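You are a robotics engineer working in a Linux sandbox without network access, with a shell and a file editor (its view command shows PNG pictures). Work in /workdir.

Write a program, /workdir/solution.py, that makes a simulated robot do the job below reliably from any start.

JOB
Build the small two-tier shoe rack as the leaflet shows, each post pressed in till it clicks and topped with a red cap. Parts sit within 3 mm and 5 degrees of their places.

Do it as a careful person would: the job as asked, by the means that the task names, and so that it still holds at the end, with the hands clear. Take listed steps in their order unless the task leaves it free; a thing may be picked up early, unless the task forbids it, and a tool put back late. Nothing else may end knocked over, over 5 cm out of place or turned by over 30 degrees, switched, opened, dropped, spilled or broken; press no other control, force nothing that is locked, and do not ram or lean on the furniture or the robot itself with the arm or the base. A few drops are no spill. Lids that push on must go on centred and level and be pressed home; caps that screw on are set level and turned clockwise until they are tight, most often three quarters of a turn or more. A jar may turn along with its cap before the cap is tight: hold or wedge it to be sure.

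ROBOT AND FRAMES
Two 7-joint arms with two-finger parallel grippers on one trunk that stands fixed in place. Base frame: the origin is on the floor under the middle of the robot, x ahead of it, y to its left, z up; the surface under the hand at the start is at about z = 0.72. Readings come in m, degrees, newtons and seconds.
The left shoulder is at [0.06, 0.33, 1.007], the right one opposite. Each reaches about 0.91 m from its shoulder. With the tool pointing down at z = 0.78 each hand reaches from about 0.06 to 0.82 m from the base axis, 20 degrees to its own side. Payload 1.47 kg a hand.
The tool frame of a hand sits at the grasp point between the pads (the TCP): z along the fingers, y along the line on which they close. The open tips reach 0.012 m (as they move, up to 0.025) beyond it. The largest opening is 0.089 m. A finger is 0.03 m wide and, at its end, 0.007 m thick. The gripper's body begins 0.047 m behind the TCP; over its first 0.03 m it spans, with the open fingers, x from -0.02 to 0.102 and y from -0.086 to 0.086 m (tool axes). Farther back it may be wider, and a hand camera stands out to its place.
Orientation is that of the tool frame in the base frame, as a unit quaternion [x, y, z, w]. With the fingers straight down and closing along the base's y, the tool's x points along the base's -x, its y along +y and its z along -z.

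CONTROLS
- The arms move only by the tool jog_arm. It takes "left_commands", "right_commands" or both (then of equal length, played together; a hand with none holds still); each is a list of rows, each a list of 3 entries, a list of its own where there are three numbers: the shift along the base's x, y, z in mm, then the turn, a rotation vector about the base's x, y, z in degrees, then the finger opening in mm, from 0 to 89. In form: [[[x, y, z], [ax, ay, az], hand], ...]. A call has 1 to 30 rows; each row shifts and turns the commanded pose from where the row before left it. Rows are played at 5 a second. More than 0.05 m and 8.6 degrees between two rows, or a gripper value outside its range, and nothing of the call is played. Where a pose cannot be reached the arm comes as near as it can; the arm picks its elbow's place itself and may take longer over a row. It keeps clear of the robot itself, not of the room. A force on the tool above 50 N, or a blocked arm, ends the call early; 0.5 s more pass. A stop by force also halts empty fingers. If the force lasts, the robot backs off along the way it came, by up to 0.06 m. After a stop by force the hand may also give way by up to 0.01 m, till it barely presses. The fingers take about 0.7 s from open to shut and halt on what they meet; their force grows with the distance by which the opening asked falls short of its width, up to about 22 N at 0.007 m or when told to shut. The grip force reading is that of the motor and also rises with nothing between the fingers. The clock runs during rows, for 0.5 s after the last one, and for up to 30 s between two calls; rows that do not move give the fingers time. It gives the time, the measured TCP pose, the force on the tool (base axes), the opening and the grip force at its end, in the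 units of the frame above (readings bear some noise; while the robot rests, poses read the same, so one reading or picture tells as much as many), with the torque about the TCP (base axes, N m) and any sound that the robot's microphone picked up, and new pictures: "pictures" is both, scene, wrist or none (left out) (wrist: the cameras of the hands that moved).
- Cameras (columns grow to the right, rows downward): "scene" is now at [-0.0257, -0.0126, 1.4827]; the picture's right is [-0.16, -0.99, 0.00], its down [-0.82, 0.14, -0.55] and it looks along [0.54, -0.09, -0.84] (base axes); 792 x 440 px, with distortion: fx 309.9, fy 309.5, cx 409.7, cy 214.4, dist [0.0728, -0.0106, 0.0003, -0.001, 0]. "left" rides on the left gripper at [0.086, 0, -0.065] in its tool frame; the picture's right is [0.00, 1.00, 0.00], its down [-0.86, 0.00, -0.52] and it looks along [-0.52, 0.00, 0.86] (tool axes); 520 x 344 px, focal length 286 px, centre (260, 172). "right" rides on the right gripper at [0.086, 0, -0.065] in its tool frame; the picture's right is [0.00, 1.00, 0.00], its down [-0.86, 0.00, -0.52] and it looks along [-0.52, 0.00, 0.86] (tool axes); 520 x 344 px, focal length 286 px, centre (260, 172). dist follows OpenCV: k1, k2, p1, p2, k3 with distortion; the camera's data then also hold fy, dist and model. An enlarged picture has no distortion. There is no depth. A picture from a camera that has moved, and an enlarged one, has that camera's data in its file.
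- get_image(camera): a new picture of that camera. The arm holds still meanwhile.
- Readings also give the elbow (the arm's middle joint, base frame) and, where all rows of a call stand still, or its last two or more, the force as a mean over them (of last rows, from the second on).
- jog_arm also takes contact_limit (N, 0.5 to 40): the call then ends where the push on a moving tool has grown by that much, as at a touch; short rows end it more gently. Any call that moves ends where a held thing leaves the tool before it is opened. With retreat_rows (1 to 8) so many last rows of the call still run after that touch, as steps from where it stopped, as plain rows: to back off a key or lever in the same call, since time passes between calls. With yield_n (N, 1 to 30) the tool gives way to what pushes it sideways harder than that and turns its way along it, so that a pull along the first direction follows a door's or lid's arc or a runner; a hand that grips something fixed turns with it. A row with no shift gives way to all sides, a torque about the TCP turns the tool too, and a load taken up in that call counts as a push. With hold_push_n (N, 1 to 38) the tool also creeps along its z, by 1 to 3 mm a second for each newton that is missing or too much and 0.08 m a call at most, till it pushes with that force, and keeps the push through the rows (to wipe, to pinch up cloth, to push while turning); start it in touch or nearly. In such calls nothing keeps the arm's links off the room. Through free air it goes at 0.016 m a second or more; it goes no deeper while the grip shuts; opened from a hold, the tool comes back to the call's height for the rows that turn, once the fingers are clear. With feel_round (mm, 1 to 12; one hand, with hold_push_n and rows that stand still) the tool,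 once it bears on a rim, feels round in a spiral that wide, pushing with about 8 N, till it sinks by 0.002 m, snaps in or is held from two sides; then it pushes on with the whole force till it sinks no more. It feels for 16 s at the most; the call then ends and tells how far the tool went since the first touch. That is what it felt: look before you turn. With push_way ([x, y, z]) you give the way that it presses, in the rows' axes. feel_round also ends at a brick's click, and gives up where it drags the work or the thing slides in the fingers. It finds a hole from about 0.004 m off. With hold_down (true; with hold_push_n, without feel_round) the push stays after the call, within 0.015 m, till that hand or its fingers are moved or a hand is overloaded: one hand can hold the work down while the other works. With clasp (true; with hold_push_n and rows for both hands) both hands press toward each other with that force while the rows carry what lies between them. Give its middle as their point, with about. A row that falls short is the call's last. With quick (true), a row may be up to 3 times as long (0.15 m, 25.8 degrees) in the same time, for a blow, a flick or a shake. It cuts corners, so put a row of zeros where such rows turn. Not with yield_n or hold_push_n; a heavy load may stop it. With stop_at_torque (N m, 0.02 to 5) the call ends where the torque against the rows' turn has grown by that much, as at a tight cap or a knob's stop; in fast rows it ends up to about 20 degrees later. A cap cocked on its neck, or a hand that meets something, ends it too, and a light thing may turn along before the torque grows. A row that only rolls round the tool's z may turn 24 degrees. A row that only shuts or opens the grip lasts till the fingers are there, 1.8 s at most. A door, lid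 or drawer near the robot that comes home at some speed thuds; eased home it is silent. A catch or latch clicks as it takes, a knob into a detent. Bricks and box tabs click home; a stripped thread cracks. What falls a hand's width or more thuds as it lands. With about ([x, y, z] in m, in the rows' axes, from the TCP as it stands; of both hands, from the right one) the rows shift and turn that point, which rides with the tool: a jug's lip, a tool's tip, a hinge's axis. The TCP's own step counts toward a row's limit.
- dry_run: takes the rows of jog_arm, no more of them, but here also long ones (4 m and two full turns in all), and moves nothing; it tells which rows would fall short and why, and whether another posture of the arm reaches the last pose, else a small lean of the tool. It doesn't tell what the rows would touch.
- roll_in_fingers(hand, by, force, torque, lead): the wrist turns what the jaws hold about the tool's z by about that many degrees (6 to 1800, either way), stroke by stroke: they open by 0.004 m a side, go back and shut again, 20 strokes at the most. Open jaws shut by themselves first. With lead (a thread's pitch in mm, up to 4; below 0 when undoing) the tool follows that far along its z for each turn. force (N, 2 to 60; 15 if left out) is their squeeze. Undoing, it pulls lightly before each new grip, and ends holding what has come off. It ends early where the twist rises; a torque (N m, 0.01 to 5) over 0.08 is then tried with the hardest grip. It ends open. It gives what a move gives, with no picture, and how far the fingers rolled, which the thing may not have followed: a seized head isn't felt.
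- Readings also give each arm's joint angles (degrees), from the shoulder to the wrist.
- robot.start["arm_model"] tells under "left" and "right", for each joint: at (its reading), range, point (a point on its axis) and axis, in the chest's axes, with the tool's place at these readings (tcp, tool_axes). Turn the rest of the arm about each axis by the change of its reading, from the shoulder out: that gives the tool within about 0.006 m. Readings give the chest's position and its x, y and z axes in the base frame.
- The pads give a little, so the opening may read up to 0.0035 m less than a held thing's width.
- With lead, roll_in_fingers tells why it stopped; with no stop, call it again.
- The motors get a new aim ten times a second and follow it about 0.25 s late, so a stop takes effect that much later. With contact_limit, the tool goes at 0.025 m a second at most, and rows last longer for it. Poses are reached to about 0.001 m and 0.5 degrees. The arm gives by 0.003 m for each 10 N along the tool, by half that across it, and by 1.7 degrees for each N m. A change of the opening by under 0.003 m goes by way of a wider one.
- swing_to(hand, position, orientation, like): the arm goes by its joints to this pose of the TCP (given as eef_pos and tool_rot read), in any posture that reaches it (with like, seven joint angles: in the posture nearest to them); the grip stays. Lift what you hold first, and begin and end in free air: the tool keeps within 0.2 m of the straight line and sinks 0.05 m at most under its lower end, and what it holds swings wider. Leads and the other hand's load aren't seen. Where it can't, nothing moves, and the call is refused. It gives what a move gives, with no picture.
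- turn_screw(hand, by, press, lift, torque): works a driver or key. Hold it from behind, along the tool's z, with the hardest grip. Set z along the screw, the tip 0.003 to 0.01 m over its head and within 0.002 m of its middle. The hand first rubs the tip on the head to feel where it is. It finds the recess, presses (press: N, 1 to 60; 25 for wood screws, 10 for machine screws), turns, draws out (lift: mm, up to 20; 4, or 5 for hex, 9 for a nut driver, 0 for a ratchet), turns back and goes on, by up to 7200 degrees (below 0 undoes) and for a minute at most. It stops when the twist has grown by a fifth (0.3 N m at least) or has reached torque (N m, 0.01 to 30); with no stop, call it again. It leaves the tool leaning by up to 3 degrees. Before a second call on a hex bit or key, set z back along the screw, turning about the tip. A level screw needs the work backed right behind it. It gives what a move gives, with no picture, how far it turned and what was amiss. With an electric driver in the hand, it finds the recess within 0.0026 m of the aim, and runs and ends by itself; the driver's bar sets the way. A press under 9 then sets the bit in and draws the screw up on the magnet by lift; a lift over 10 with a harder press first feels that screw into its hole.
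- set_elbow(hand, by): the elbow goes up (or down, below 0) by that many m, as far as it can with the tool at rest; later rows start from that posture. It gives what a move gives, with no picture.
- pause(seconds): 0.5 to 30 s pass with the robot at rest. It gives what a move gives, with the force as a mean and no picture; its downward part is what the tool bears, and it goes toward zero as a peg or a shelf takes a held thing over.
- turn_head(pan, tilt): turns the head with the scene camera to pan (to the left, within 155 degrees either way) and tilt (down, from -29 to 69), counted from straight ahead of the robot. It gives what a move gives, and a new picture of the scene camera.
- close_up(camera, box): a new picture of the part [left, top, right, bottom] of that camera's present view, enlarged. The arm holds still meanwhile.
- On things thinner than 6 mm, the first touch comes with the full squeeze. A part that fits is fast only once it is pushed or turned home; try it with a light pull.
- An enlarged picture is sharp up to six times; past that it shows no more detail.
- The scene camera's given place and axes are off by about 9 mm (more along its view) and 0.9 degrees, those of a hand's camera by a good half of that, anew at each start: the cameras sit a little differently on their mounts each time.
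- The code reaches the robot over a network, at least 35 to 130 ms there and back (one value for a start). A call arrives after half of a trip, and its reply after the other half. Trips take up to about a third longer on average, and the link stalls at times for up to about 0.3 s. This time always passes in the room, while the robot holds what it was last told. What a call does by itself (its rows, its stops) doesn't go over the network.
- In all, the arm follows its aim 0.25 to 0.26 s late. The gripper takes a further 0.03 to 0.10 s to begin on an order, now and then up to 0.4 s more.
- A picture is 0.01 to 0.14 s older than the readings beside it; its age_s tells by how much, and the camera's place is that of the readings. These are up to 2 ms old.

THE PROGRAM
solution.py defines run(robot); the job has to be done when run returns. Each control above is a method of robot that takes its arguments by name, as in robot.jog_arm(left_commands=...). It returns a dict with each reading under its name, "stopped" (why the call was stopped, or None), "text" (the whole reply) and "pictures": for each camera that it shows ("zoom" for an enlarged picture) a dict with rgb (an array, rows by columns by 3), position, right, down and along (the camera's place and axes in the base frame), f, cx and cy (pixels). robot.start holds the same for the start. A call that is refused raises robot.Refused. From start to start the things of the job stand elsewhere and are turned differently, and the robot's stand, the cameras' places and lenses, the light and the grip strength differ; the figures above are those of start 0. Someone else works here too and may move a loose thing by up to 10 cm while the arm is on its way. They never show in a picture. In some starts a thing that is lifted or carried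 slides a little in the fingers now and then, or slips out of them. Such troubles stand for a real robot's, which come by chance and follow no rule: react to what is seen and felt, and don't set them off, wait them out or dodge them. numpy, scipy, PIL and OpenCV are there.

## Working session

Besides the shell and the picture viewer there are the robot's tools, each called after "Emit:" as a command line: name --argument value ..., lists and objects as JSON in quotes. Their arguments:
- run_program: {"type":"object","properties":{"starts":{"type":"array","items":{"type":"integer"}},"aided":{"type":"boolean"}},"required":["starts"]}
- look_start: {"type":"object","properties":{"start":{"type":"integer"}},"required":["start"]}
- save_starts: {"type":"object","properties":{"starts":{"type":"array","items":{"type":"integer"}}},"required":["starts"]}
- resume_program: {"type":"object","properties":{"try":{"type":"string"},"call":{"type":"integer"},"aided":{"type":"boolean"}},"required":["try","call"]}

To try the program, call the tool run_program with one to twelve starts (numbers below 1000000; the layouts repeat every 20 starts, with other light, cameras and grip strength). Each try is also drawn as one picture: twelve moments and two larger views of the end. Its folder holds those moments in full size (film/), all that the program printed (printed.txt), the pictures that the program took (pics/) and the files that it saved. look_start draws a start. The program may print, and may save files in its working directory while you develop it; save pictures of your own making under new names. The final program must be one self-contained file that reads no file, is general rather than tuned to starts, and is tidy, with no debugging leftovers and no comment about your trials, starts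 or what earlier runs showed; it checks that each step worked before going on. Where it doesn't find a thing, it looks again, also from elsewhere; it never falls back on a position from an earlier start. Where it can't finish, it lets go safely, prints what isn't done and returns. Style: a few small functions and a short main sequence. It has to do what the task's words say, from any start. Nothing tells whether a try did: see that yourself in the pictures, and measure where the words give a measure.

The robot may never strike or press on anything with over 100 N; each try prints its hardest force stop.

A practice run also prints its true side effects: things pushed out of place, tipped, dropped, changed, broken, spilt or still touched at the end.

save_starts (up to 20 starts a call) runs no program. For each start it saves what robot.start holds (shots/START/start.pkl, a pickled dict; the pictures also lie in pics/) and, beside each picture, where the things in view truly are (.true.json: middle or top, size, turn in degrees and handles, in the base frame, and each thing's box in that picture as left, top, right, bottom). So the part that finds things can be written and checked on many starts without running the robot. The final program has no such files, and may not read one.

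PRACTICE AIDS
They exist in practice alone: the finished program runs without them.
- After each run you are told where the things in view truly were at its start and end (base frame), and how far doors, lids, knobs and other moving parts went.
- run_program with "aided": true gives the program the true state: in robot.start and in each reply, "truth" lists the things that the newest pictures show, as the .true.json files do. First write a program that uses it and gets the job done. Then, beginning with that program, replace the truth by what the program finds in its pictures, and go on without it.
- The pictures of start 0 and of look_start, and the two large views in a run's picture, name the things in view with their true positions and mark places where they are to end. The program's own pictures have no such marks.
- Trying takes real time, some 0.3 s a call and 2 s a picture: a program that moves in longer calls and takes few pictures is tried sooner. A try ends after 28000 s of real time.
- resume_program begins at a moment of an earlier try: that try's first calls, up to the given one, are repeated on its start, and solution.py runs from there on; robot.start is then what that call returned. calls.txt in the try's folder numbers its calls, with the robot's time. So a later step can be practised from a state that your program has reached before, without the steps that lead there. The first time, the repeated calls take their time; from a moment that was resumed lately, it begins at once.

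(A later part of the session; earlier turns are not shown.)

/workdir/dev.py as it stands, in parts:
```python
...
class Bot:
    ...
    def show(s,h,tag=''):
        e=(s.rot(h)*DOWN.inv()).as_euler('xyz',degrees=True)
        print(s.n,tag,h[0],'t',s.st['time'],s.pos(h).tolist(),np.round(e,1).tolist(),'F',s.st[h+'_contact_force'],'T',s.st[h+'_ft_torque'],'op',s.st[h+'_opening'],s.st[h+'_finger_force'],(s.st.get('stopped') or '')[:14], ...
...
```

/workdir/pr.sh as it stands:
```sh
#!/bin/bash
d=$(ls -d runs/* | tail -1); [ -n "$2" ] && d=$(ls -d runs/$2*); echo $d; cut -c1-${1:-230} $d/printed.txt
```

Emit:
run_program --starts '[0]' --aided true

```text
start 0: the program ran to its end; ended at 389 s after 324 calls; force stops 0; side effects: none; picture: runs/007_start0/film.png
truly, at the start (base frame, m): notched rail middle [0.382, -0.469, 0.742], turned 85.0 degrees; notched rail middle [0.514, -0.332, 0.742], turned 92.0 degrees; steel rod middle [0.44, 0.186, 0.747], turned 0.0 degrees; steel rod middle [0.44, 0.236, 0.747], turned 0.0 degrees; steel rod middle [0.44, 0.286, 0.747], turned 0.0 degrees; steel rod middle [0.44, 0.336, 0.747], turned 0.0 degrees; red end cap middle [0.275, -0.033, 0.742], turned -86.0 degrees; red end cap middle [0.304, 0.107, 0.742], turned -153.0 degrees; red end cap middle [0.314, -0.11, 0.742], turned -21.0 degrees; red end cap middle [0.298, -0.249, 0.742], turned -161.0 degrees; round post middle [0.34, -0.375, 0.813], turned -90.0 degrees; round post middle [0.41, -0.375, 0.813], turned -90.0 degrees; round post middle [0.48, -0.375, 0.813], turned -90.0 degrees; round post middle [0.55, -0.375, 0.813], turned -90.0 degrees; lower tier middle [0.47, -0.03, 0.752], turned -90.0 degrees; shoe rack work board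 middle [0.44, -0.03, 0.734], turned -90.0 degrees
truly, at the end (base frame, m): notched rail middle [0.47, -0.17, 0.894], turned 90.0 degrees; notched rail middle [0.47, 0.11, 0.894], turned -90.0 degrees; steel rod middle [0.44, 0.186, 0.747], turned 0.0 degrees; steel rod middle [0.44, 0.236, 0.747], turned 0.0 degrees; steel rod middle [0.493, -0.03, 0.898], turned -90.0 degrees; steel rod middle [0.537, -0.031, 0.897], turned -90.0 degrees; red end cap middle [0.575, -0.17, 0.917], turned 12.0 degrees; red end cap middle [0.304, 0.107, 0.742], turned -153.0 degrees; red end cap middle [0.314, -0.11, 0.742], turned -21.0 degrees; red end cap middle [0.365, -0.17, 0.917], turned -72.0 degrees; round post middle [0.365, -0.17, 0.838], turned -97.0 degrees; round post middle [0.575, -0.17, 0.838], turned -90.0 degrees; round post middle [0.365, 0.11, 0.838], turned -102.0 degrees; round post middle [0.575, 0.11, 0.838], turned -50.0 degrees; leaflet middle [0.735, -0.077, 0.853], turned -96.0 degrees; lower tier middle [0.47, -0.03, 0.752], turned -90.0 degrees
03, -0.01] op 0.0234 21.3  []
318 cap r t 383.8 [0.5758, -0.1697, 0.9349] [-0.2, 0.5, 179.8] F [0.0, -1.1, 7.5] T [0.04, 0.08, -0.02] op 0.0234 22.0  []
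319 cap r t 384.9 [0.576, -0.1697, 0.9349] [-0.1, 0.5, 179.8] F [-2.4, -2.7, 10.4] T [-0.02, 0.1, 0.02] op 0.0234 22.6  []
320 cap r t 386.1 [0.5764, -0.1697, 0.9351] [-0.1, 0.6, 179.8] F [-3.2, -2.1, 13.3] T [-0.02, 0.1, -0.02] op 0.0232 21.6  []
([0.575, -0.17, 0.917], 12.0, 0, [0.905, 0.928]) ([0.47, -0.03, 0.752], -90.0, 0, [0.731, 0.773])
```

```bash
cd /workdir; ./pr.sh 170 | grep -v '^$' | sed 's/ T \[[^]]*\]//; s/ t [0-9.]*//; s/\[\]//' | awk '{k=$2; if(k==p && (k=="post"||k=="cap"||k=="rail"||k=="rod") && $0!~/heard|stopped/){c++; if(c%2) next} else c=0; p=k; print}'
```

```text
runs/007_start0
12 grip r [0.5468, -0.3749, 0.8883] [0.1, 20.2, -180.0] F [0.6, 0.7, -0.1] op 0.0146 21.9  
([0.574, 0.111, 0.871], -50.0, 0, [0.789, 0.952])
19 in r [0.5727, 0.1084, 0.9219] [0.1, 19.9, -140.1] F [0.0, 0.2, -0.9] op 0.0146 22.2  
24 post r [0.5724, 0.1085, 0.9133] [-0.0, 19.9, -140.1] F [0.2, -0.3, 2.0] op 0.0146 22.5  
26 post r [0.5729, 0.1081, 0.9123] [-0.0, 19.9, -140.2] F [-1.0, -1.6, 6.0] op 0.0146 22.0  ['heard: snap']
([0.575, 0.11, 0.838], -50.0, 0, [0.756, 0.919]) ([0.47, -0.03, 0.752], -90.0, 0, [0.731, 0.773])
38 grip r [0.4799, -0.3751, 0.8876] [-0.0, -0.1, -179.9] F [0.3, 0.0, -0.4] op 0.0146 21.7  
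([0.366, 0.109, 0.871], -102.0, 0, [0.79, 0.953])
47 in r [0.3651, 0.1098, 0.9228] [-0.2, -0.1, -180.0] F [-0.1, -0.3, -0.5] op 0.0146 21.8  
53 post r [0.3653, 0.1099, 0.9123] [-0.1, -0.1, -180.0] F [-0.9, -0.4, 3.4] op 0.0146 21.8  
54 post r [0.3647, 0.1101, 0.9114] [0.0, 0.0, -180.0] F [-1.0, -1.6, 6.4] op 0.0146 21.7  ['heard: snap']
([0.365, 0.11, 0.838], -102.0, 0, [0.756, 0.919]) ([0.47, -0.03, 0.752], -90.0, 0, [0.731, 0.773])
66 grip r [0.4098, -0.3747, 0.8884] [0.1, 0.1, -180.0] F [-0.2, 0.2, -0.4] op 0.0146 22.0  
([0.575, -0.17, 0.87], -90.0, 0, [0.789, 0.952])
75 in r [0.5756, -0.1704, 0.922] [-0.1, -0.2, -180.0] F [1.1, 0.2, -0.1] op 0.0146 21.8  
80 post r [0.5755, -0.1709, 0.9136] [-0.2, -0.3, -180.0] F [-0.4, 1.2, 3.6] op 0.0146 22.3  
81 post r [0.5756, -0.1704, 0.9128] [-0.1, -0.3, -180.0] F [-1.0, 0.7, 5.2] op 0.0146 21.6  ['heard: snap']
83 post r [0.5763, -0.1702, 0.9128] [-0.1, -0.3, -180.0] F [-3.3, -1.9, 10.9] op 0.0146 22.1  
([0.575, -0.17, 0.838], -90.0, 0, [0.756, 0.919]) ([0.47, -0.03, 0.752], -90.0, 0, [0.731, 0.773])
94 grip r [0.3397, -0.3751, 0.8884] [-0.1, -0.1, -179.9] F [0.1, 0.3, 0.1] op 0.0147 22.0  
([0.365, -0.169, 0.87], -97.0, 0, [0.788, 0.952])
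103 in r [0.3645, -0.1701, 0.9221] [-0.0, 0.1, 179.9] F [0.6, -0.2, -1.2] op 0.0147 22.6  
108 post r [0.3654, -0.1701, 0.9136] [0.0, 0.0, 179.9] F [-1.3, -1.1, 4.2] op 0.0147 22.0  
109 post r [0.3655, -0.1702, 0.9125] [-0.0, 0.1, 179.9] F [0.0, -0.9, 4.6] op 0.0147 22.3  ['heard: snap']
111 post r [0.3656, -0.1702, 0.9125] [0.0, 0.2, -180.0] F [-5.3, -3.7, 14.9] op 0.0147 21.4  
([0.366, -0.17, 0.838], -97.0, 0, [0.756, 0.919]) ([0.47, -0.03, 0.752], -90.0, 0, [0.731, 0.773])
124 railat r [0.5144, -0.3315, 0.7657] [-0.1, 0.2, 2.3] F [-0.6, 1.6, 2.0] op 0.0372 0.0 stopped in row 
127 grip r [0.5146, -0.3323, 0.7662] [-0.2, 0.0, 2.1] F [0.5, -0.1, 2.2] op 0.0262 22.3  
129 lifted r [0.5129, -0.3321, 0.9681] [-0.2, 0.2, 2.1] F [0.0, 0.4, -0.7] op 0.0262 21.8  
([0.47, 0.11, 0.93], -90.0, 0, [0.919, 0.942])
146 rail r [0.4705, 0.1102, 0.9183] [-0.1, -0.1, -179.9] F [-2.1, -2.4, 6.7] op 0.0262 21.8  
148 rail r [0.4707, 0.1105, 0.9183] [-0.1, -0.1, -179.9] F [-6.7, -5.9, 16.8] op 0.0262 22.1  
([0.471, 0.11, 0.894], -90.0, 0, [0.883, 0.905]) ([0.471, -0.03, 0.752], -90.0, 0, [0.731, 0.773])
161 railat r [0.3819, -0.4687, 0.7602] [0.5, -0.2, 174.6] F [-1.2, 0.0, 0.6] op 0.038 0.0  
164 grip r [0.382, -0.4688, 0.7603] [0.5, -0.2, 174.6] F [0.7, -0.2, 1.5] op 0.0261 21.6  
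166 lifted r [0.3816, -0.4691, 0.9687] [-0.3, -0.1, 175.0] F [-0.1, -0.3, -0.5] op 0.0261 21.9  
([0.47, -0.17, 0.937], 90.0, 0, [0.925, 0.949])
185 rail r [0.4701, -0.1699, 0.9122] [0.2, -0.1, -179.8] F [-0.8, -2.4, 9.4] op 0.0261 21.7  
([0.47, -0.17, 0.894], 90.0, 0, [0.883, 0.905]) ([0.47, -0.03, 0.752], -90.0, 0, [0.731, 0.773])
198 grip l [0.44, 0.3358, 0.7605] [0.0, 0.1, -179.8] F [-0.5, 0.2, -1.1] op 0.0122 22.0  
200 lifted l [0.4399, 0.3365, 0.9703] [0.0, 0.1, -179.8] F [0.3, -0.3, -0.5] op 0.0122 21.7  
([0.535, -0.03, 0.927], -90.0, 12, [0.919, 0.935])
214 rod l [0.5366, -0.0307, 0.9106] [0.1, 0.1, 90.0] F [-1.1, 0.1, 4.4] op 0.0122 21.7  
([0.537, -0.031, 0.897], -90.0, 11, [0.89, 0.905])
229 grip l [0.4403, 0.2864, 0.7611] [0.5, 0.0, 179.8] F [0.3, 0.7, -0.1] op 0.0123 21.7  
231 lifted l [0.4403, 0.2868, 0.969] [-0.1, -0.1, 179.8] F [-0.5, 0.4, -0.6] op 0.0123 22.0  
([0.492, -0.029, 0.927], -90.0, 11, [0.919, 0.934])
245 rod l [0.4923, -0.0299, 0.9111] [-0.2, 0.1, 90.0] F [-1.4, 1.0, 7.3] op 0.0123 21.7  
([0.493, -0.03, 0.897], -90.0, 11, [0.89, 0.905])
263 grip r [0.2975, -0.2486, 0.7605] [-0.2, 0.0, 90.4] F [-0.5, 0.1, -0.4] op 0.0236 22.2  
([0.365, -0.17, 0.939], -72.0, 0, [0.927, 0.95])
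281 cap r [0.3653, -0.1707, 0.9346] [-0.3, 0.0, -179.8] F [-0.4, -0.2, 3.0] op 0.0236 22.3  
283 cap r [0.3656, -0.1703, 0.9346] [-0.3, 0.2, -179.7] F [-1.4, -1.9, 10.1] op 0.0236 21.9  
([0.366, -0.17, 0.917], -72.0, 0, [0.905, 0.928]) ([0.47, -0.03, 0.752], -90.0, 0, [0.731, 0.773])
299 grip r [0.2748, -0.0339, 0.7614] [-0.1, 0.1, 89.7] F [0.3, -0.1, 0.5] op 0.024 22.0  
([0.574, -0.17, 0.937], 12.0, 1, [0.925, 0.949])
311 cap r [0.5758, -0.17, 0.9462] [-0.1, 0.3, 179.9] F [0.4, 1.5, 3.4] op 0.0234 21.9  
318 cap r [0.5758, -0.1697, 0.9349] [-0.2, 0.5, 179.8] F [0.0, -1.1, 7.5] op 0.0234 22.0  
320 cap r [0.5764, -0.1697, 0.9351] [-0.1, 0.6, 179.8] F [-3.2, -2.1, 13.3] op 0.0232 21.6  
([0.575, -0.17, 0.917], 12.0, 0, [0.905, 0.928]) ([0.47, -0.03, 0.752], -90.0, 0, [0.731, 0.773])
```

```bash
cd /workdir; cat > show.py <<'E'
import pickle,cv2,numpy as np,sys
V=pickle.load(open(sys.argv[1],'rb'))
if len(sys.argv)==2: print([(i,v[0]) for i,v in enumerate(V)]); sys.exit()
cols,w=int(sys.argv[2]),int(sys.argv[3]); ims=[]
for i in map(int,sys.argv[4:]):
    im=V[i][2]['rgb'][...,::-1]; im=cv2.resize(im,(w,int(w*344/520)),interpolation=cv2.INTER_AREA); im=(255*(im/255.)**.75).astype(np.uint8); cv2.putText(im,f'{i} {V[i][0]}',(3,14),0,.5,(0,255,255),1); ims.append(im)
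while len(ims)%cols: ims.append(ims[0]*0)
cv2.imwrite('m.png',np.vstack([np.hstack(ims[i:i+cols]) for i in range(0,len(ims),cols)]))
E
python3 show.py runs/007_start0/views.pkl | tr -d "'(" ; python3 show.py runs/007_start0/views.pkl 4 390 0 2 3 4 20 21 22 23 27 28 30 32 33 38 40 41 42 43 44 50
```

```text
[0, posthover), 1, postat), 2, postheld), 3, postheldS), 4, postdone), 5, posthover), 6, postat), 7, postheld), 8, postheldS), 9, postdone), 10, posthover), 11, postat), 12, postheld), 13, postheldS), 14, postdone), 15, posthover), 16, postat), 17, postheld), 18, postheldS), 19, postdone), 20, railhover), 21, railat), 22, railheld), 23, railheldS), 24, raildone), 25, railhover), 26, railat), 27, railheld), 28, railheldS), 29, raildone), 30, rodhover), 31, rodat), 32, rodheld), 33, rodheldS), 34, roddone), 35, rodhover), 36, rodat), 37, rodheld), 38, rodheldS), 39, roddone), 40, caphover), 41, capat), 42, capheld), 43, capheldS), 44, capdone), 45, capdoneS), 46, caphover), 47, capat), 48, capheld), 49, capheldS), 50, capdone), 51, capdoneS)]
```

View /workdir/m.png

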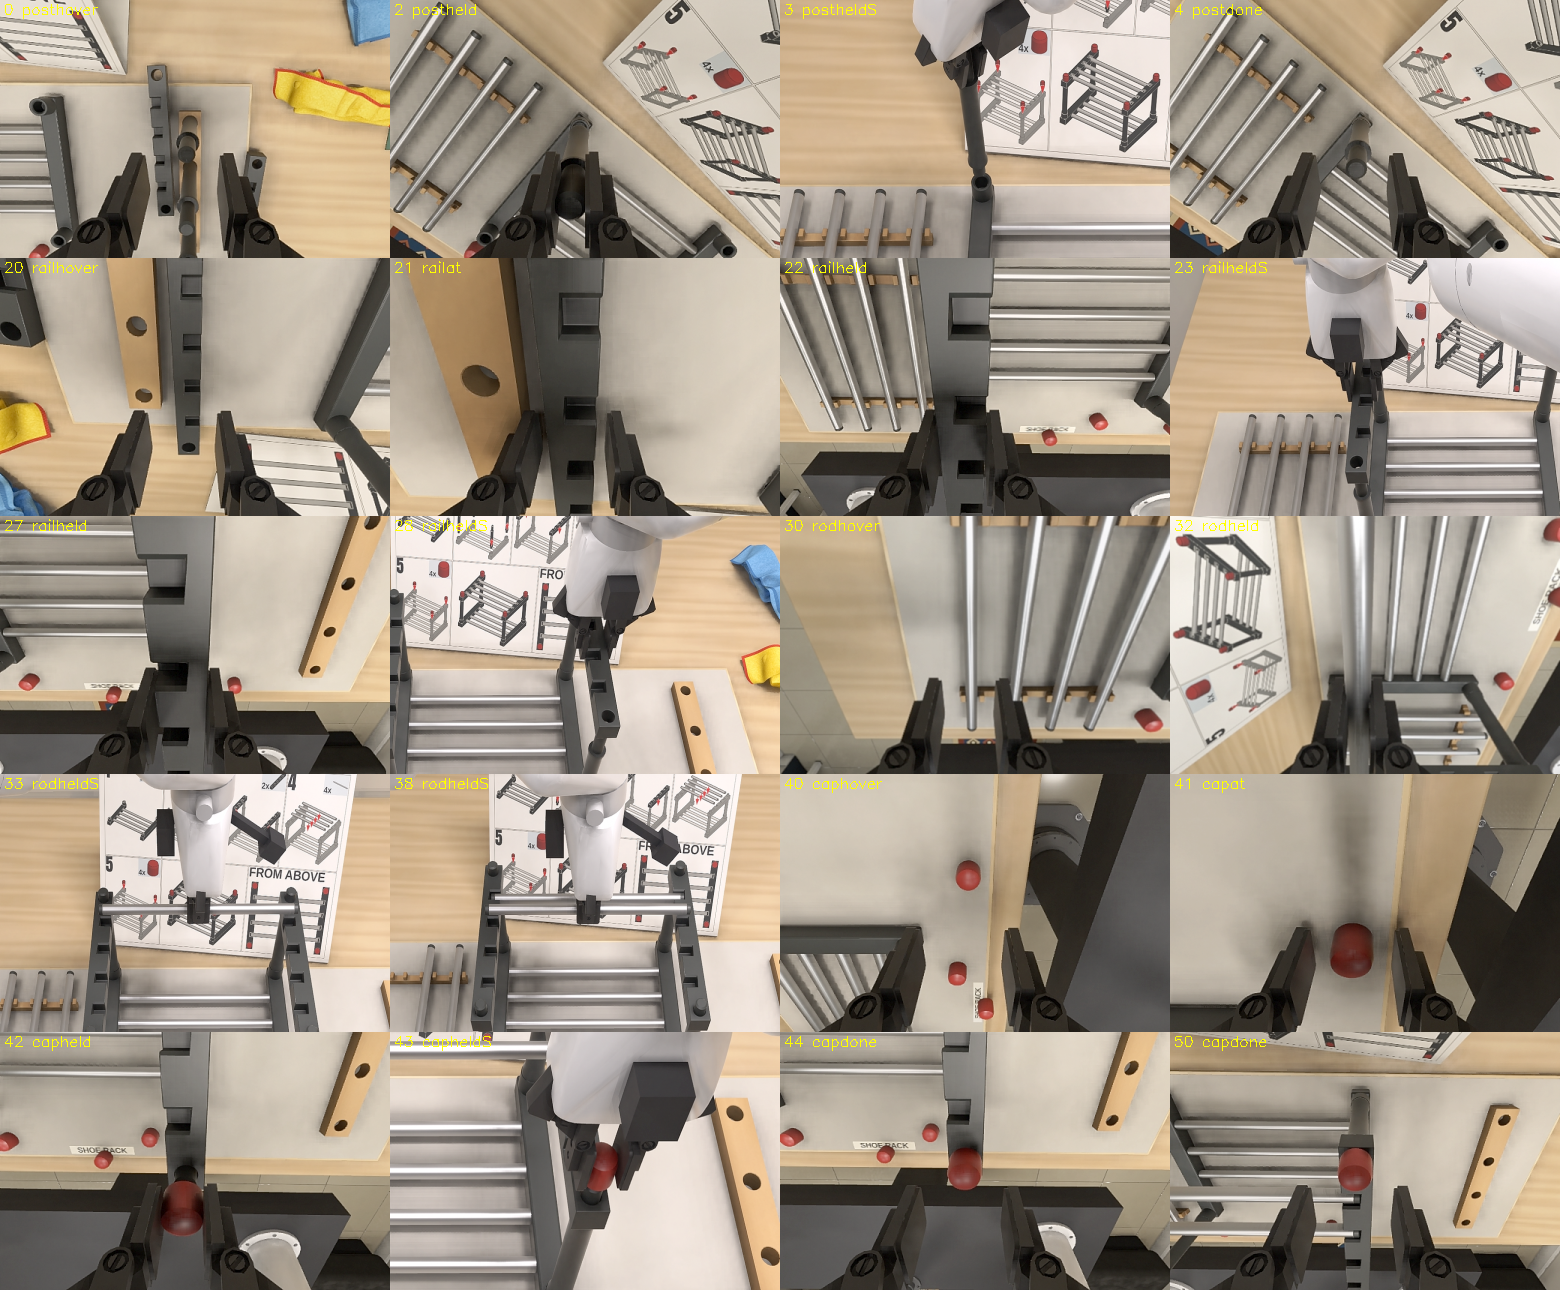

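```bash
mkdir -p /workdir/src; cd /workdir/src; cat > 1_parts.py <<'E'
"""Builds the two-tier shoe rack in the leaflet's order: posts, rails, rods, caps.

Parts are found by fitting their outlines to the pictures. Each is looked at before it is
taken, measured again in the fingers, lowered gently into its place and then checked.
Lengths are in metres, angles in degrees, and a pose is a 4 x 4 matrix.
"""
from dataclasses import dataclass, field
from itertools import product

import cv2
import numpy as np
from numpy.linalg import inv, norm
from scipy import ndimage
from scipy.optimize import least_squares
from scipy.spatial.transform import Rotation


class Setback(Exception):
    """A step went wrong in a way that a fresh look and another try may mend."""


# ---------------------------------------------------------------- geometry

X, Y, Z = np.eye(3)


def pose(position=(0, 0, 0), turn=(0, 0, 0)):
    frame = np.eye(4)
    frame[:3, :3] = Rotation.from_rotvec(turn, degrees=True).as_matrix()
    frame[:3, 3] = position
    return frame


def pose_of_axes(position, *axes):
    frame = pose(position)
    frame[:3, :3] = Rotation.from_matrix(np.column_stack(axes)).as_matrix()
    return frame


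def apply(frame, points):
    return np.asarray(points) @ np.swapaxes(frame[..., :3, :3], -1, -2) + frame[..., None, :3, 3]


def shifted(frame, shift):
    moved = frame.copy()
    moved[..., :3, 3] += shift
    return moved


def turn_between(start, end):
    return Rotation.from_matrix(end[:3, :3] @ start[:3, :3].T).as_rotvec(degrees=True)


def distance(one, other):
    return norm(one[:3, 3] - other[:3, 3])


def unit(vectors):
    return vectors / np.maximum(norm(vectors, axis=-1, keepdims=True), 1e-9)


def dot(a, b):
    return (a * b).sum(-1)


def box(xs, ys, zs):
    return np.array(list(product(xs, ys, zs)), float)


def ring(count=24):
    angles = np.linspace(0, 2 * np.pi, count, endpoint=False)
    return np.outer(np.cos(angles), Y) + np.outer(np.sin(angles), Z)


def lathe(*profile):
    """The corners of a body of revolution about x, from (x, radius) pairs."""
    return np.vstack([x * X + radius * ring() for x, radius in profile])


# ---------------------------------------------------------------- the parts


@dataclass(eq=False)
class Shape:
    """What a camera sees of a thing."""
    pieces: list                                # convex bodies whose outline shows
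    blanks: list = field(default_factory=list)  # convex bodies that only hide
    marks: list = field(default_factory=list)   # edges on its faces: (point, tangent, facing)
    colour: str = "dark"


@dataclass(eq=False)
class Kind:
    """A kind of part. Its long axis is x, about its middle."""
    name: str
    shape: Shape
    half: float       # half its length
    radius: float
    width: float      # where it is gripped
    opening: float    # of the fingers, before and after
    pinch: float      # where along x it is gripped
    depth: float      # how far the fingertips go down past that point
    engage: float     # how far it slides into its place
    push: float       # the force that sets it home, N
    seats: list       # its places, in the lower tier's frame
    round: bool = True


@dataclass(eq=False)
class Part:
    kind: Kind
    pose: np.ndarray

    def bodies(self):
        return [apply(self.pose, body) for body in self.kind.shape.pieces + self.kind.shape.blanks]

    def capsule(self):
        reach = max(self.kind.half - self.kind.radius / 2, 0)
        return (*apply(self.pose, [-reach * X, reach * X]), self.kind.radius)


UPRIGHT = pose(turn=-90 * Y)
HALF_TURN = pose(turn=180 * Z)
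CORNERS = [(0.105, 0.14), (-0.105, 0.14), (0.105, -0.14), (-0.105, -0.14)]
NOTCHES = (0.066, 0.022, -0.022, -0.066)
NOTCH_HALF = 0.0086


def tier_shape():
    """The lower tier, about the point on the board under its middle."""
    bar = np.vstack([box((-0.116, 0.116), (-0.0108, 0.0108), (0.024,)),
                     box((-0.115, 0.115), (-0.01, 0.01), (0.0012,)),
                     box((-0.1177, 0.1177), (-0.0108, 0.0108), (0.004, 0.0222)),
                     box((-0.116, 0.116), (-0.0126, 0.0126), (0.004, 0.0222))])
    socket = apply(UPRIGHT, lathe((0.022, 0.0127), (0.0413, 0.0127), (0.042, 0.012)))
    return Shape([bar + y * Y for y in (-0.14, 0.14)] + [socket + (x, y, 0) for x, y in CORNERS],
                 [box((x - 0.006, x + 0.006), (-0.128, 0.128), (0.007, 0.019)) for x in NOTCHES])


def post_shape():
    return Shape([lathe((-0.0815, 0.0054), (-0.0795, 0.0074), (-0.0645, 0.0074)),
                  lathe((-0.0645, 0.0114), (-0.0615, 0.0114), (-0.053, 0.0096)),
                  lathe((-0.053, 0.0096), (0.0405, 0.0096)),
                  lathe((0.039, 0.0096), (0.042, 0.0114), (0.0455, 0.0114)),
                  lathe((0.0455, 0.0074), (0.0795, 0.0074), (0.0815, 0.0054))])


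def rail_shape():
    """A rail with its notches on top, open towards +y."""
    ends = sorted([-0.1178, 0.1178] + [x + s * NOTCH_HALF for x in NOTCHES for s in (-1, 1)])
    side, top = 0.0129, 0.0106
    pieces = [box((ends[0], ends[-1]), (-side, side), (-top, -0.003)),
              box((ends[0], ends[-1]), (-side, -0.003), (-top, top))]
    pieces += [box(ends[i:i + 2], (-side, side), (-top, top)) for i in range(0, 10, 2)]
    marks = [((x + s * NOTCH_HALF, y, top), s * Y, (-s, 0, 0.1))
             for x in NOTCHES for s in (-1, 1) for y in np.linspace(0.004, 0.0115, 6)]
    return Shape(pieces, marks=marks)


def rod_shape():
    """A steel rod, known by its two black tips."""
    tips = [lathe((s * 0.136, 0.0063), (s * 0.1412, 0.0063), (s * 0.1422, 0.0053)) for s in (-1, 1)]
    marks = [(s * 0.136 * X + 0.0062 * out, np.cross(out, -s * X), out - 0.4 * out * 0)
             for s in (-1, 1) for out in ring(32)]
    return Shape(tips, [lathe((-0.136, 0.0061), (0.136, 0.0061))], marks)


def cap_shape():
    """A cap, open towards -x."""
    return Shape([lathe((-0.0114, 0.0118), (0.0045, 0.0118), (0.0085, 0.0106), (0.0114, 0.001))],
                 colour="red")


TIER = tier_shape()
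POST = Kind("post", post_shape(), half=0.0815, radius=0.0114, width=0.0148, opening=0.036,
            pinch=0.0625, depth=0.014, engage=0.017, push=14,
            seats=[pose((x, y, 0.1065)) @ UPRIGHT for x, y in CORNERS])
RAIL = Kind("rail", rail_shape(), half=0.1178, radius=0.013, width=0.026, opening=0.034,
            pinch=0, depth=0.006, engage=0.036, push=8, round=False,
            seats=[pose((0, 0.14, 0.163), 180 * Z), pose((0, -0.14, 0.163))])
ROD = Kind("rod", rod_shape(), half=0.1422, radius=0.0063, width=0.0122, opening=0.026,
           pinch=0, depth=0.009, engage=0.014, push=5,
           seats=[pose((x, 0, 0.1663), 90 * Z) for x in NOTCHES])
CAP = Kind("cap", cap_shape(), half=0.0114, radius=0.0118, width=0.0236, opening=0.036,
           pinch=0, depth=0.007, engage=0.014, push=14,
           seats=[pose((x, y, 0.1855)) @ UPRIGHT for x, y in CORNERS])
STEPS = (POST, RAIL, ROD, CAP)
E
sed -i 's/, out - 0.4 \* out \* 0)/, out)/' 1_parts.py
cat > 2_vision.py <<'E'


# ---------------------------------------------------------------- fitting outlines to pictures


class View:
    """An undistorted picture, its camera's pose, and what spoils parts of it."""

    def __init__(self, picture, mount):
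        rgb = picture["rgb"].astype(np.float32)
        self.light = {"dark": cv2.GaussianBlur(rgb.mean(2), (0, 0), 0.8),
                      "red": cv2.GaussianBlur(100 - 100 * redness(rgb), (0, 0), 0.8)}
        self.size = np.array(rgb.shape[1::-1])
        self.focal = picture["f"]
        self.centre = np.array([picture["cx"], picture["cy"]]) - 0.5
        self.given = camera_pose(picture)
        self.pose = self.given @ mount
        self.covered = self.mask([])    # by the robot
        self.cluttered = self.mask([])  # by other parts

    def pixels(self, points):
        """Where points of the camera's frame show."""
        return self.centre + self.focal * points[..., :2] / np.maximum(points[..., 2:], 0.01)

    def project(self, points):
        return self.pixels((points - self.pose[:3, 3]) @ self.pose[:3, :3])

    def point_at(self, pixel, height):
        ray = self.pose[:3, :3] @ np.append((pixel - self.centre) / self.focal, 1)
        return self.pose[:3, 3] + ray * (height - self.pose[2, 3]) / ray[2]

    def mask(self, outlines, grow=0):
        mask = np.zeros(self.size[::-1], np.uint8)
        for corners in outlines:
            hull = cv2.convexHull(np.clip(corners * 16, -1e7, 1e7).astype(np.int32))
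            cv2.fillConvexPoly(mask, hull, 1, shift=4)
        return cv2.dilate(mask, np.ones((2 * grow + 1,) * 2, np.uint8))

    def mask_of(self, bodies, grow=2):
        ahead = [b for b in bodies if ((b - self.pose[:3, 3]) @ self.pose[:3, 2]).max() > 0.01]
        return self.mask([self.project(body) for body in ahead], grow)


def camera_pose(picture):
    return pose_of_axes(picture["position"], picture["right"], picture["down"], picture["along"])


def redness(rgb):
    red, green, blue = np.moveaxis(rgb, -1, 0)
    return (red - np.maximum(green, blue)) / (red + 12)


def sample(image, pixels, outside=0, order=0):
    return ndimage.map_coordinates(image, [pixels[..., 1], pixels[..., 0]], order=order,
                                   cval=outside)


def hull_samples(corners, pixels, spacing=3):
    """Evenly spaced points on a convex body's outline, with their outward normals."""
    first = cv2.convexHull(pixels.astype(np.float32), returnPoints=False)[:, 0]
    second = np.roll(first, -1)
    sides = pixels[second] - pixels[first]
    run = np.append(0, np.cumsum(norm(sides, axis=1)))
    spacing = max(spacing, run[-1] / 400)
    steps = np.arange(spacing / 2, run[-1], spacing)
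    k = np.searchsorted(run, steps) - 1
    share = ((steps - run[k]) / np.diff(run)[k])[:, None]
    points = corners[first[k]] * (1 - share) + corners[second[k]] * share
    return points, unit(sides[k, ::-1] * (1, -1))


def visible_edges(shape, view, seen):
    """The shape's points on edges that should show, normals to the light side, which are marks."""
    def shows(points):
        return view.pixels(apply(seen, points))

    points, normals = map(np.vstack, zip(*[hull_samples(p, shows(p)) for p in shape.pieces]))
    spoilt = view.mask([shows(b) for b in shape.pieces + shape.blanks]) | view.cluttered
    free = sample(spoilt, shows(points) + 2.5 * normals, 1) == 0
    points, normals = points[free], normals[free]
    is_mark = np.zeros(len(points), bool)
    if shape.marks:
        at, tangent, facing = np.swapaxes(np.array(shape.marks, float), 0, 1)
        front = dot(unit(facing), unit(inv(seen)[:3, 3] - at)) > 0.2
        along = unit(shows(at + 1e-4 * tangent) - shows(at))
        points = np.vstack([points, at[front]])
        normals = np.vstack([normals, along[front, ::-1] * (-1, 1)])
        is_mark = np.append(is_mark, np.ones(front.sum(), bool))
    pixels = shows(points)
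    inside = (pixels > 4).all(1) & (pixels < view.size - 5).all(1)
    keep = inside & (sample(view.covered, pixels, 1) == 0)
    return points[keep], normals[keep], is_mark[keep]


@dataclass
class Edges:
    """Points of a shape and the picture's edges that were matched to them."""
    points: np.ndarray
    normals: np.ndarray
    pixels: np.ndarray
    scale: np.ndarray     # metres a pixel
    strength: np.ndarray  # of the step in brightness; 0 where there is none
    is_mark: np.ndarray

    def misfit(self, view, seen):
        return dot(view.pixels(apply(seen, self.points)) - self.pixels, self.normals) * self.scale


def match_edges(shape, view, seen, reach):
    """Finds, within reach of each edge of the shape, the best step from dark to light."""
    points, normals, is_mark = visible_edges(shape, view, seen)
    placed = apply(seen, points)
    pixels, scale = view.pixels(placed), placed[:, 2] / view.focal
    span = np.clip(reach / np.median(scale), 2.5, 80) if len(points) else 2.5
    offsets = np.arange(-span - 1.5, span + 1.6, 0.5)
    lines = pixels[:, None] + offsets[:, None] * normals[:, None]
    profile = sample(view.light[shape.colour], lines, np.nan, order=1)
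    slope = np.nan_to_num((profile[:, 3:] - profile[:, :-3]) / (profile[:, 3:] + 15))
    offsets = (offsets[3:] + offsets[:-3]) / 2
    peak = (slope[:, 1:-1] >= slope[:, :-2]) & (slope[:, 1:-1] >= slope[:, 2:])
    merit = peak * slope[:, 1:-1] * np.exp(-0.5 * (offsets[1:-1] / span) ** 2)
    rows, k = np.arange(len(points)), merit.argmax(1) + 1
    rise = np.nan_to_num(profile[:, 3:] - profile[:, :-3])
    a, b, c = (rise[rows, k + i] for i in (-1, 0, 1))
    offset = offsets[k] + 0.25 * np.clip((a - c) / np.minimum(a - 2 * b + c, -1e-6), -4, 4)
    strength = np.where(merit[rows, k - 1] > 0.035, slope[rows, k], 0)
    return Edges(points, normals, pixels + offset[:, None] * normals, scale, strength, is_mark)


def align(shape, views, model, slack, reaches):
    """Finds the unknowns for which model(unknowns), the shape's pose in each camera, fits best."""
    scaled = np.zeros(len(slack))
    for reach in reaches:
        found = [match_edges(shape, view, seen, reach)
                 for view, seen in zip(views, model(scaled * slack))]
        width = max(reach / 4, 0.0003)

        def residuals(guess):
            misfits = [(edges.misfit(view, seen) / width)[edges.strength > 0]
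                       for edges, view, seen in zip(found, views, model(guess * slack))]
            bounded = np.arcsinh(np.concatenate(misfits))
            return np.append(bounded, guess)

        scaled = least_squares(residuals, scaled, loss="soft_l1", max_nfev=7).x
    return scaled * slack


def support(shape, frame, views, marks_only=False):
    """The share of the shape's visible edges that the pictures bear out."""
    agree = []
    for view in views:
        seen = inv(view.pose) @ frame
        edges = match_edges(shape, view, seen, 0.002)
        close = abs(edges.misfit(view, seen)) < np.maximum(0.0008, edges.scale)
        score = close * np.minimum(edges.strength / (0.15 if marks_only else 0.05), 1)
        agree += list(score[edges.is_mark] if marks_only else score)
    return sum(agree) / max(len(agree), 12)


def nudge(values):
    return pose(values[:3], values[3:6])


def fit(shape, start, views, slack, axes=None, reaches=(0.008, 0.004, 0.002, 0.0012)):
    """Refines a pose. The slack is three shifts and three turns, in the given axes."""
    axes = pose(start[:3, 3]) if axes is None else axes
    held, cameras = inv(axes) @ start, [inv(view.pose) @ axes for view in views]

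    def model(values):
        moved = nudge(values) @ held
        return [camera @ moved for camera in cameras]

    return axes @ nudge(align(shape, views, model, np.array(slack), reaches)) @ held


def best_fit(shape, starts, views, slack, axes=None, enough=0.8):
    """Fits from one start after another until one is good. Gives the best pose and its support."""
    best = None, -1
    for start in starts:
        frame = fit(shape, start, views, slack, axes)
        best = max(best, (frame, support(shape, frame, views)), key=lambda found: found[1])
        if best[1] >= enough:
            break
    return best


# ---------------------------------------------------------------- searching pictures


def grid(middle, half_x, half_y, height, step=0.003):
    xs, ys = (np.arange(-half, half, step) for half in (half_x, half_y))
    return box(xs + middle[0], ys + middle[1], (height,))


def dark_spots(view):
    """Where the picture shows something thin and dark that no known thing explains."""
    grey = view.light["dark"]
    width = int(0.09 * view.focal / (view.pose[2, 3] - 0.7)) | 1
    ground = cv2.morphologyEx(grey, cv2.MORPH_CLOSE, np.ones((width, width), np.uint8))
    return ((grey < 0.68 * ground) & (view.covered == 0) & (view.cluttered == 0)).astype(np.uint8)


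def stick_score(kind, view, middles, axis):
    """How much darker than their surroundings sticks with these middles would be, from 0 to 1."""
    def grey(along, aside=0.0):
        points = middles[:, None] + np.outer(along, axis) + aside * side[:, None]
        return sample(view.light["dark"], view.project(points), 1)

    def darker(inside, outside):
        return np.clip((1 - inside / np.maximum(outside, 1)) / 0.4, 0, 1).mean(1)

    side = unit(np.cross(axis, middles - view.pose[:3, 3]))
    ends, clear = np.array([-1, 1]), kind.radius * 1.2 + 0.004
    tips, body = ends * (kind.half - 0.003), np.linspace(-0.85, 0.85, 12) * kind.half
    at_ends = darker(grey(tips), grey(ends * (kind.half + clear)))
    if kind is not ROD:
        flanks = sum(darker(grey(body), grey(body, s * clear)) for s in ends) / 2
        return 0.7 * flanks + 0.3 * at_ends
    across = np.array([grey(body, aside) for aside in np.linspace(-clear, clear, 9)])
    shaded = darker(np.median(across[2:7].min(0), 1, keepdims=True), across.max(0))
    flanks = sum(darker(grey(tips), grey(tips, s * clear)) for s in ends) / 2
    return (shaded + flanks + at_ends + darker(grey(tips), grey(0.9 * tips))) / 4


def stick_guesses(kind, view, middles, stances, count):
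    """The likeliest poses of a dark stick, from its possible middles and orientations."""
    dark, scored = dark_spots(view), []
    for stance in stances:
        axis, spots = stance[:3, 0], middles
        for end in (1, -1):
            spots = spots[sample(dark, view.project(spots + end * (kind.half - 0.004) * axis)) > 0]
        scores = stick_score(kind, view, spots, axis) if len(spots) else np.zeros(0)
        scored += [(scores[k], shifted(stance, spots[k])) for k in np.flatnonzero(scores > 0.5)]
    guesses = []
    for _, frame in sorted(scored, key=lambda entry: -entry[0]):
        if len(guesses) < count and all(distance(frame, other) > 0.02 for other in guesses):
            guesses.append(frame)
    return guesses


def red_guesses(view, height):
    """The middles of red blobs of a cap's size."""
    red = (view.light["red"] < 58) & (view.covered == 0)
    _, _, stats, centres = cv2.connectedComponentsWithStats(red.astype(np.uint8))
    spots = []
    for area, centre in zip(stats[1:, cv2.CC_STAT_AREA], centres[1:]):
        spot = view.point_at(centre, height)
        size = np.sqrt(area) * ((spot - view.pose[:3, 3]) @ view.pose[:3, 2]) / view.focal
        if 0.009 < size < 0.042:
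            spots.append(spot)
    return spots
E
cd ..; cat > t1.py <<'E'
import pickle,time,numpy as np,cv2
exec(open('src/1_parts.py').read()+open('src/2_vision.py').read())
np.set_printoptions(precision=4,suppress=True,linewidth=200)
def draw(items,v,g=.7):
    im=(255*(v.rgb[...,::-1]/255.)**g).astype(np.uint8).copy()
    for shape,T in items:
        seen=inv(v.pose)@T; e=match_edges(shape,v,seen,.002); ok=(abs(e.misfit(v,seen))<np.maximum(.0008,e.scale))&(e.strength>0)
        for p,o in zip(v.pixels(apply(seen,e.points)),ok): cv2.circle(im,tuple(np.round(p*16).astype(int)),12,(0,255,0) if o else (255,0,255),-1,cv2.LINE_AA,4)
    return im
from vis0 import tile
if __name__=='__main__':
    D=pickle.load(open('runs/006_start0/views.pkl','rb'))
    def mk(i,m=np.eye(4)): v=View(D[i][2],m); v.rgb=D[i][2]['rgb']; return v
    v=mk(1); t=time.time()
    flat=[pose(turn=a*Z) for a in range(0,180,2)]
    for kind,z,st in((POST,.8135,[UPRIGHT]),(RAIL,.742,flat),(ROD,.747,flat),(POST,.742,flat)):
        G=stick_guesses(kind,v,grid((.47,-.03),.33,.58,z),st,8); print(kind.name,time.time()-t)
        for g in G:
            T,q=best_fit(kind.shape,[g],[v],(.01,.01,.002,1,1,3)); print('  ',g[:3,3],g[:2,0],stick_score(kind,v,g[None,:3,3],g[:3,0]),T[:3,3],round(q,2))
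    print(red_guesses(v,.742),time.time()-t)
E
python3 t1.py
```

```text
post 0.07362604141235352
   [ 0.461  -0.382   0.8135] [0. 0.] [1.] [ 0.4628 -0.377   0.813 ] 0.89
   [ 0.533  -0.382   0.8135] [0. 0.] [1.] [ 0.5324 -0.3768  0.8125] 0.88
   [ 0.323  -0.382   0.8135] [0. 0.] [0.9708] [ 0.3257 -0.3795  0.8131] 0.67
   [ 0.392  -0.379   0.8135] [0. 0.] [0.9677] [ 0.3936 -0.3773  0.813 ] 0.84
   [ 0.623  -0.133   0.8135] [0. 0.] [0.9676] [ 0.6236 -0.1368  0.8132] 0.45
   [ 0.524  -0.364   0.8135] [0. 0.] [0.9556] [ 0.5182 -0.3672  0.813 ] 0.62
   [ 0.308  -0.361   0.8135] [0. 0.] [0.9417] [ 0.313  -0.3658  0.8122] 0.58
   [ 0.449  -0.361   0.8135] [0. 0.] [0.9281] [ 0.4499 -0.3672  0.8135] 0.58
rail 2.310028314590454
   [ 0.566 -0.4    0.742] [-0.788   0.6157] [0.9554] [ 0.5703 -0.4002  0.7406] 0.22
   [ 0.455 -0.172  0.742] [1. 0.] [0.9543] [ 0.4516 -0.1718  0.7492] 0.63
   [0.455 0.104 0.742] [1. 0.] [0.954] [0.4391 0.1021 0.7708] 0.83
   [ 0.383 -0.472  0.742] [-0.9976  0.0698] [0.9417] [ 0.3835 -0.473   0.7413] 0.56
   [0.476 0.107 0.742] [0.9994 0.0349] [0.936] [0.4687 0.1042 0.7582] 0.77
   [ 0.5   -0.4    0.742] [-0.7193  0.6947] [0.9254] [ 0.5003 -0.403   0.7408] 0.28
   [ 0.422 -0.058  0.742] [-0.0349  0.9994] [0.9222] [ 0.4148 -0.0614  0.7445] 0.27
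   [ 0.479 -0.4    0.742] [-0.809   0.5878] [0.9221] [ 0.4849 -0.3983  0.742 ] 0.34
rod 6.472119092941284
   [ 0.734 -0.127  0.747] [-0.2756  0.9613] [1.] [ 0.7356 -0.1272  0.7465] 0.72
   [ 0.716 -0.118  0.747] [-0.4067  0.9135] [1.] [ 0.7177 -0.1177  0.7467] 0.65
   [ 0.476 -0.46   0.747] [-0.6691  0.7431] [1.] [ 0.4724 -0.4579  0.7465] 0.38
   [ 0.749 -0.235  0.747] [-0.7431  0.6691] [1.] [ 0.7554 -0.2318  0.7473] 0.62
   [ 0.797 -0.052  0.747] [-0.766   0.6428] [1.] [ 0.805  -0.0482  0.7477] 0.52
   [ 0.623 -0.076  0.747] [-0.829   0.5592] [1.] [ 0.6247 -0.0811  0.747 ] 0.5
   [ 0.782 -0.175  0.747] [-0.9613  0.2756] [1.] [ 0.7829 -0.1768  0.747 ] 0.51
   [ 0.758 -0.166  0.747] [-0.9781  0.2079] [1.] [ 0.7564 -0.1646  0.7466] 0.57
post 8.741384267807007
   [ 0.716 -0.571  0.742] [0.9397 0.342 ] [1.] [ 0.7186 -0.5764  0.7419] 0.43
   [ 0.527 -0.43   0.742] [-0.766   0.6428] [1.] [ 0.5248 -0.4255  0.7427] 0.47
   [ 0.599 -0.424  0.742] [-0.788   0.6157] [1.] [ 0.5994 -0.422   0.7451] 0.57
   [ 0.737 -0.562  0.742] [0.9511 0.309 ] [0.9884] [ 0.7375 -0.5625  0.741 ] 0.36
   [ 0.584 -0.409  0.742] [-0.766   0.6428] [0.9683] [ 0.5756 -0.4067  0.7452] 0.55
   [ 0.437 -0.412  0.742] [-0.6947  0.7193] [0.9681] [ 0.4368 -0.4167  0.7475] 0.5
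   [ 0.704 -0.148  0.742] [-0.9781  0.2079] [0.9642] [ 0.6978 -0.1508  0.7414] 0.4
   [ 0.701 -0.28   0.742] [-0.9848  0.1736] [0.9616] [ 0.6992 -0.2782  0.7419] 0.4
[array([0.7905, 0.0422, 0.742 ]), array([ 0.736 , -0.2923,  0.742 ]), array([ 0.5996, -0.5493,  0.742 ]), array([ 0.2966, -0.1136,  0.742 ]), array([0.2865, 0.1021, 0.742 ]), array([ 0.2811, -0.2522,  0.742 ]), array([ 0.2576, -0.0372,  0.742 ])] 8.934245824813843
```

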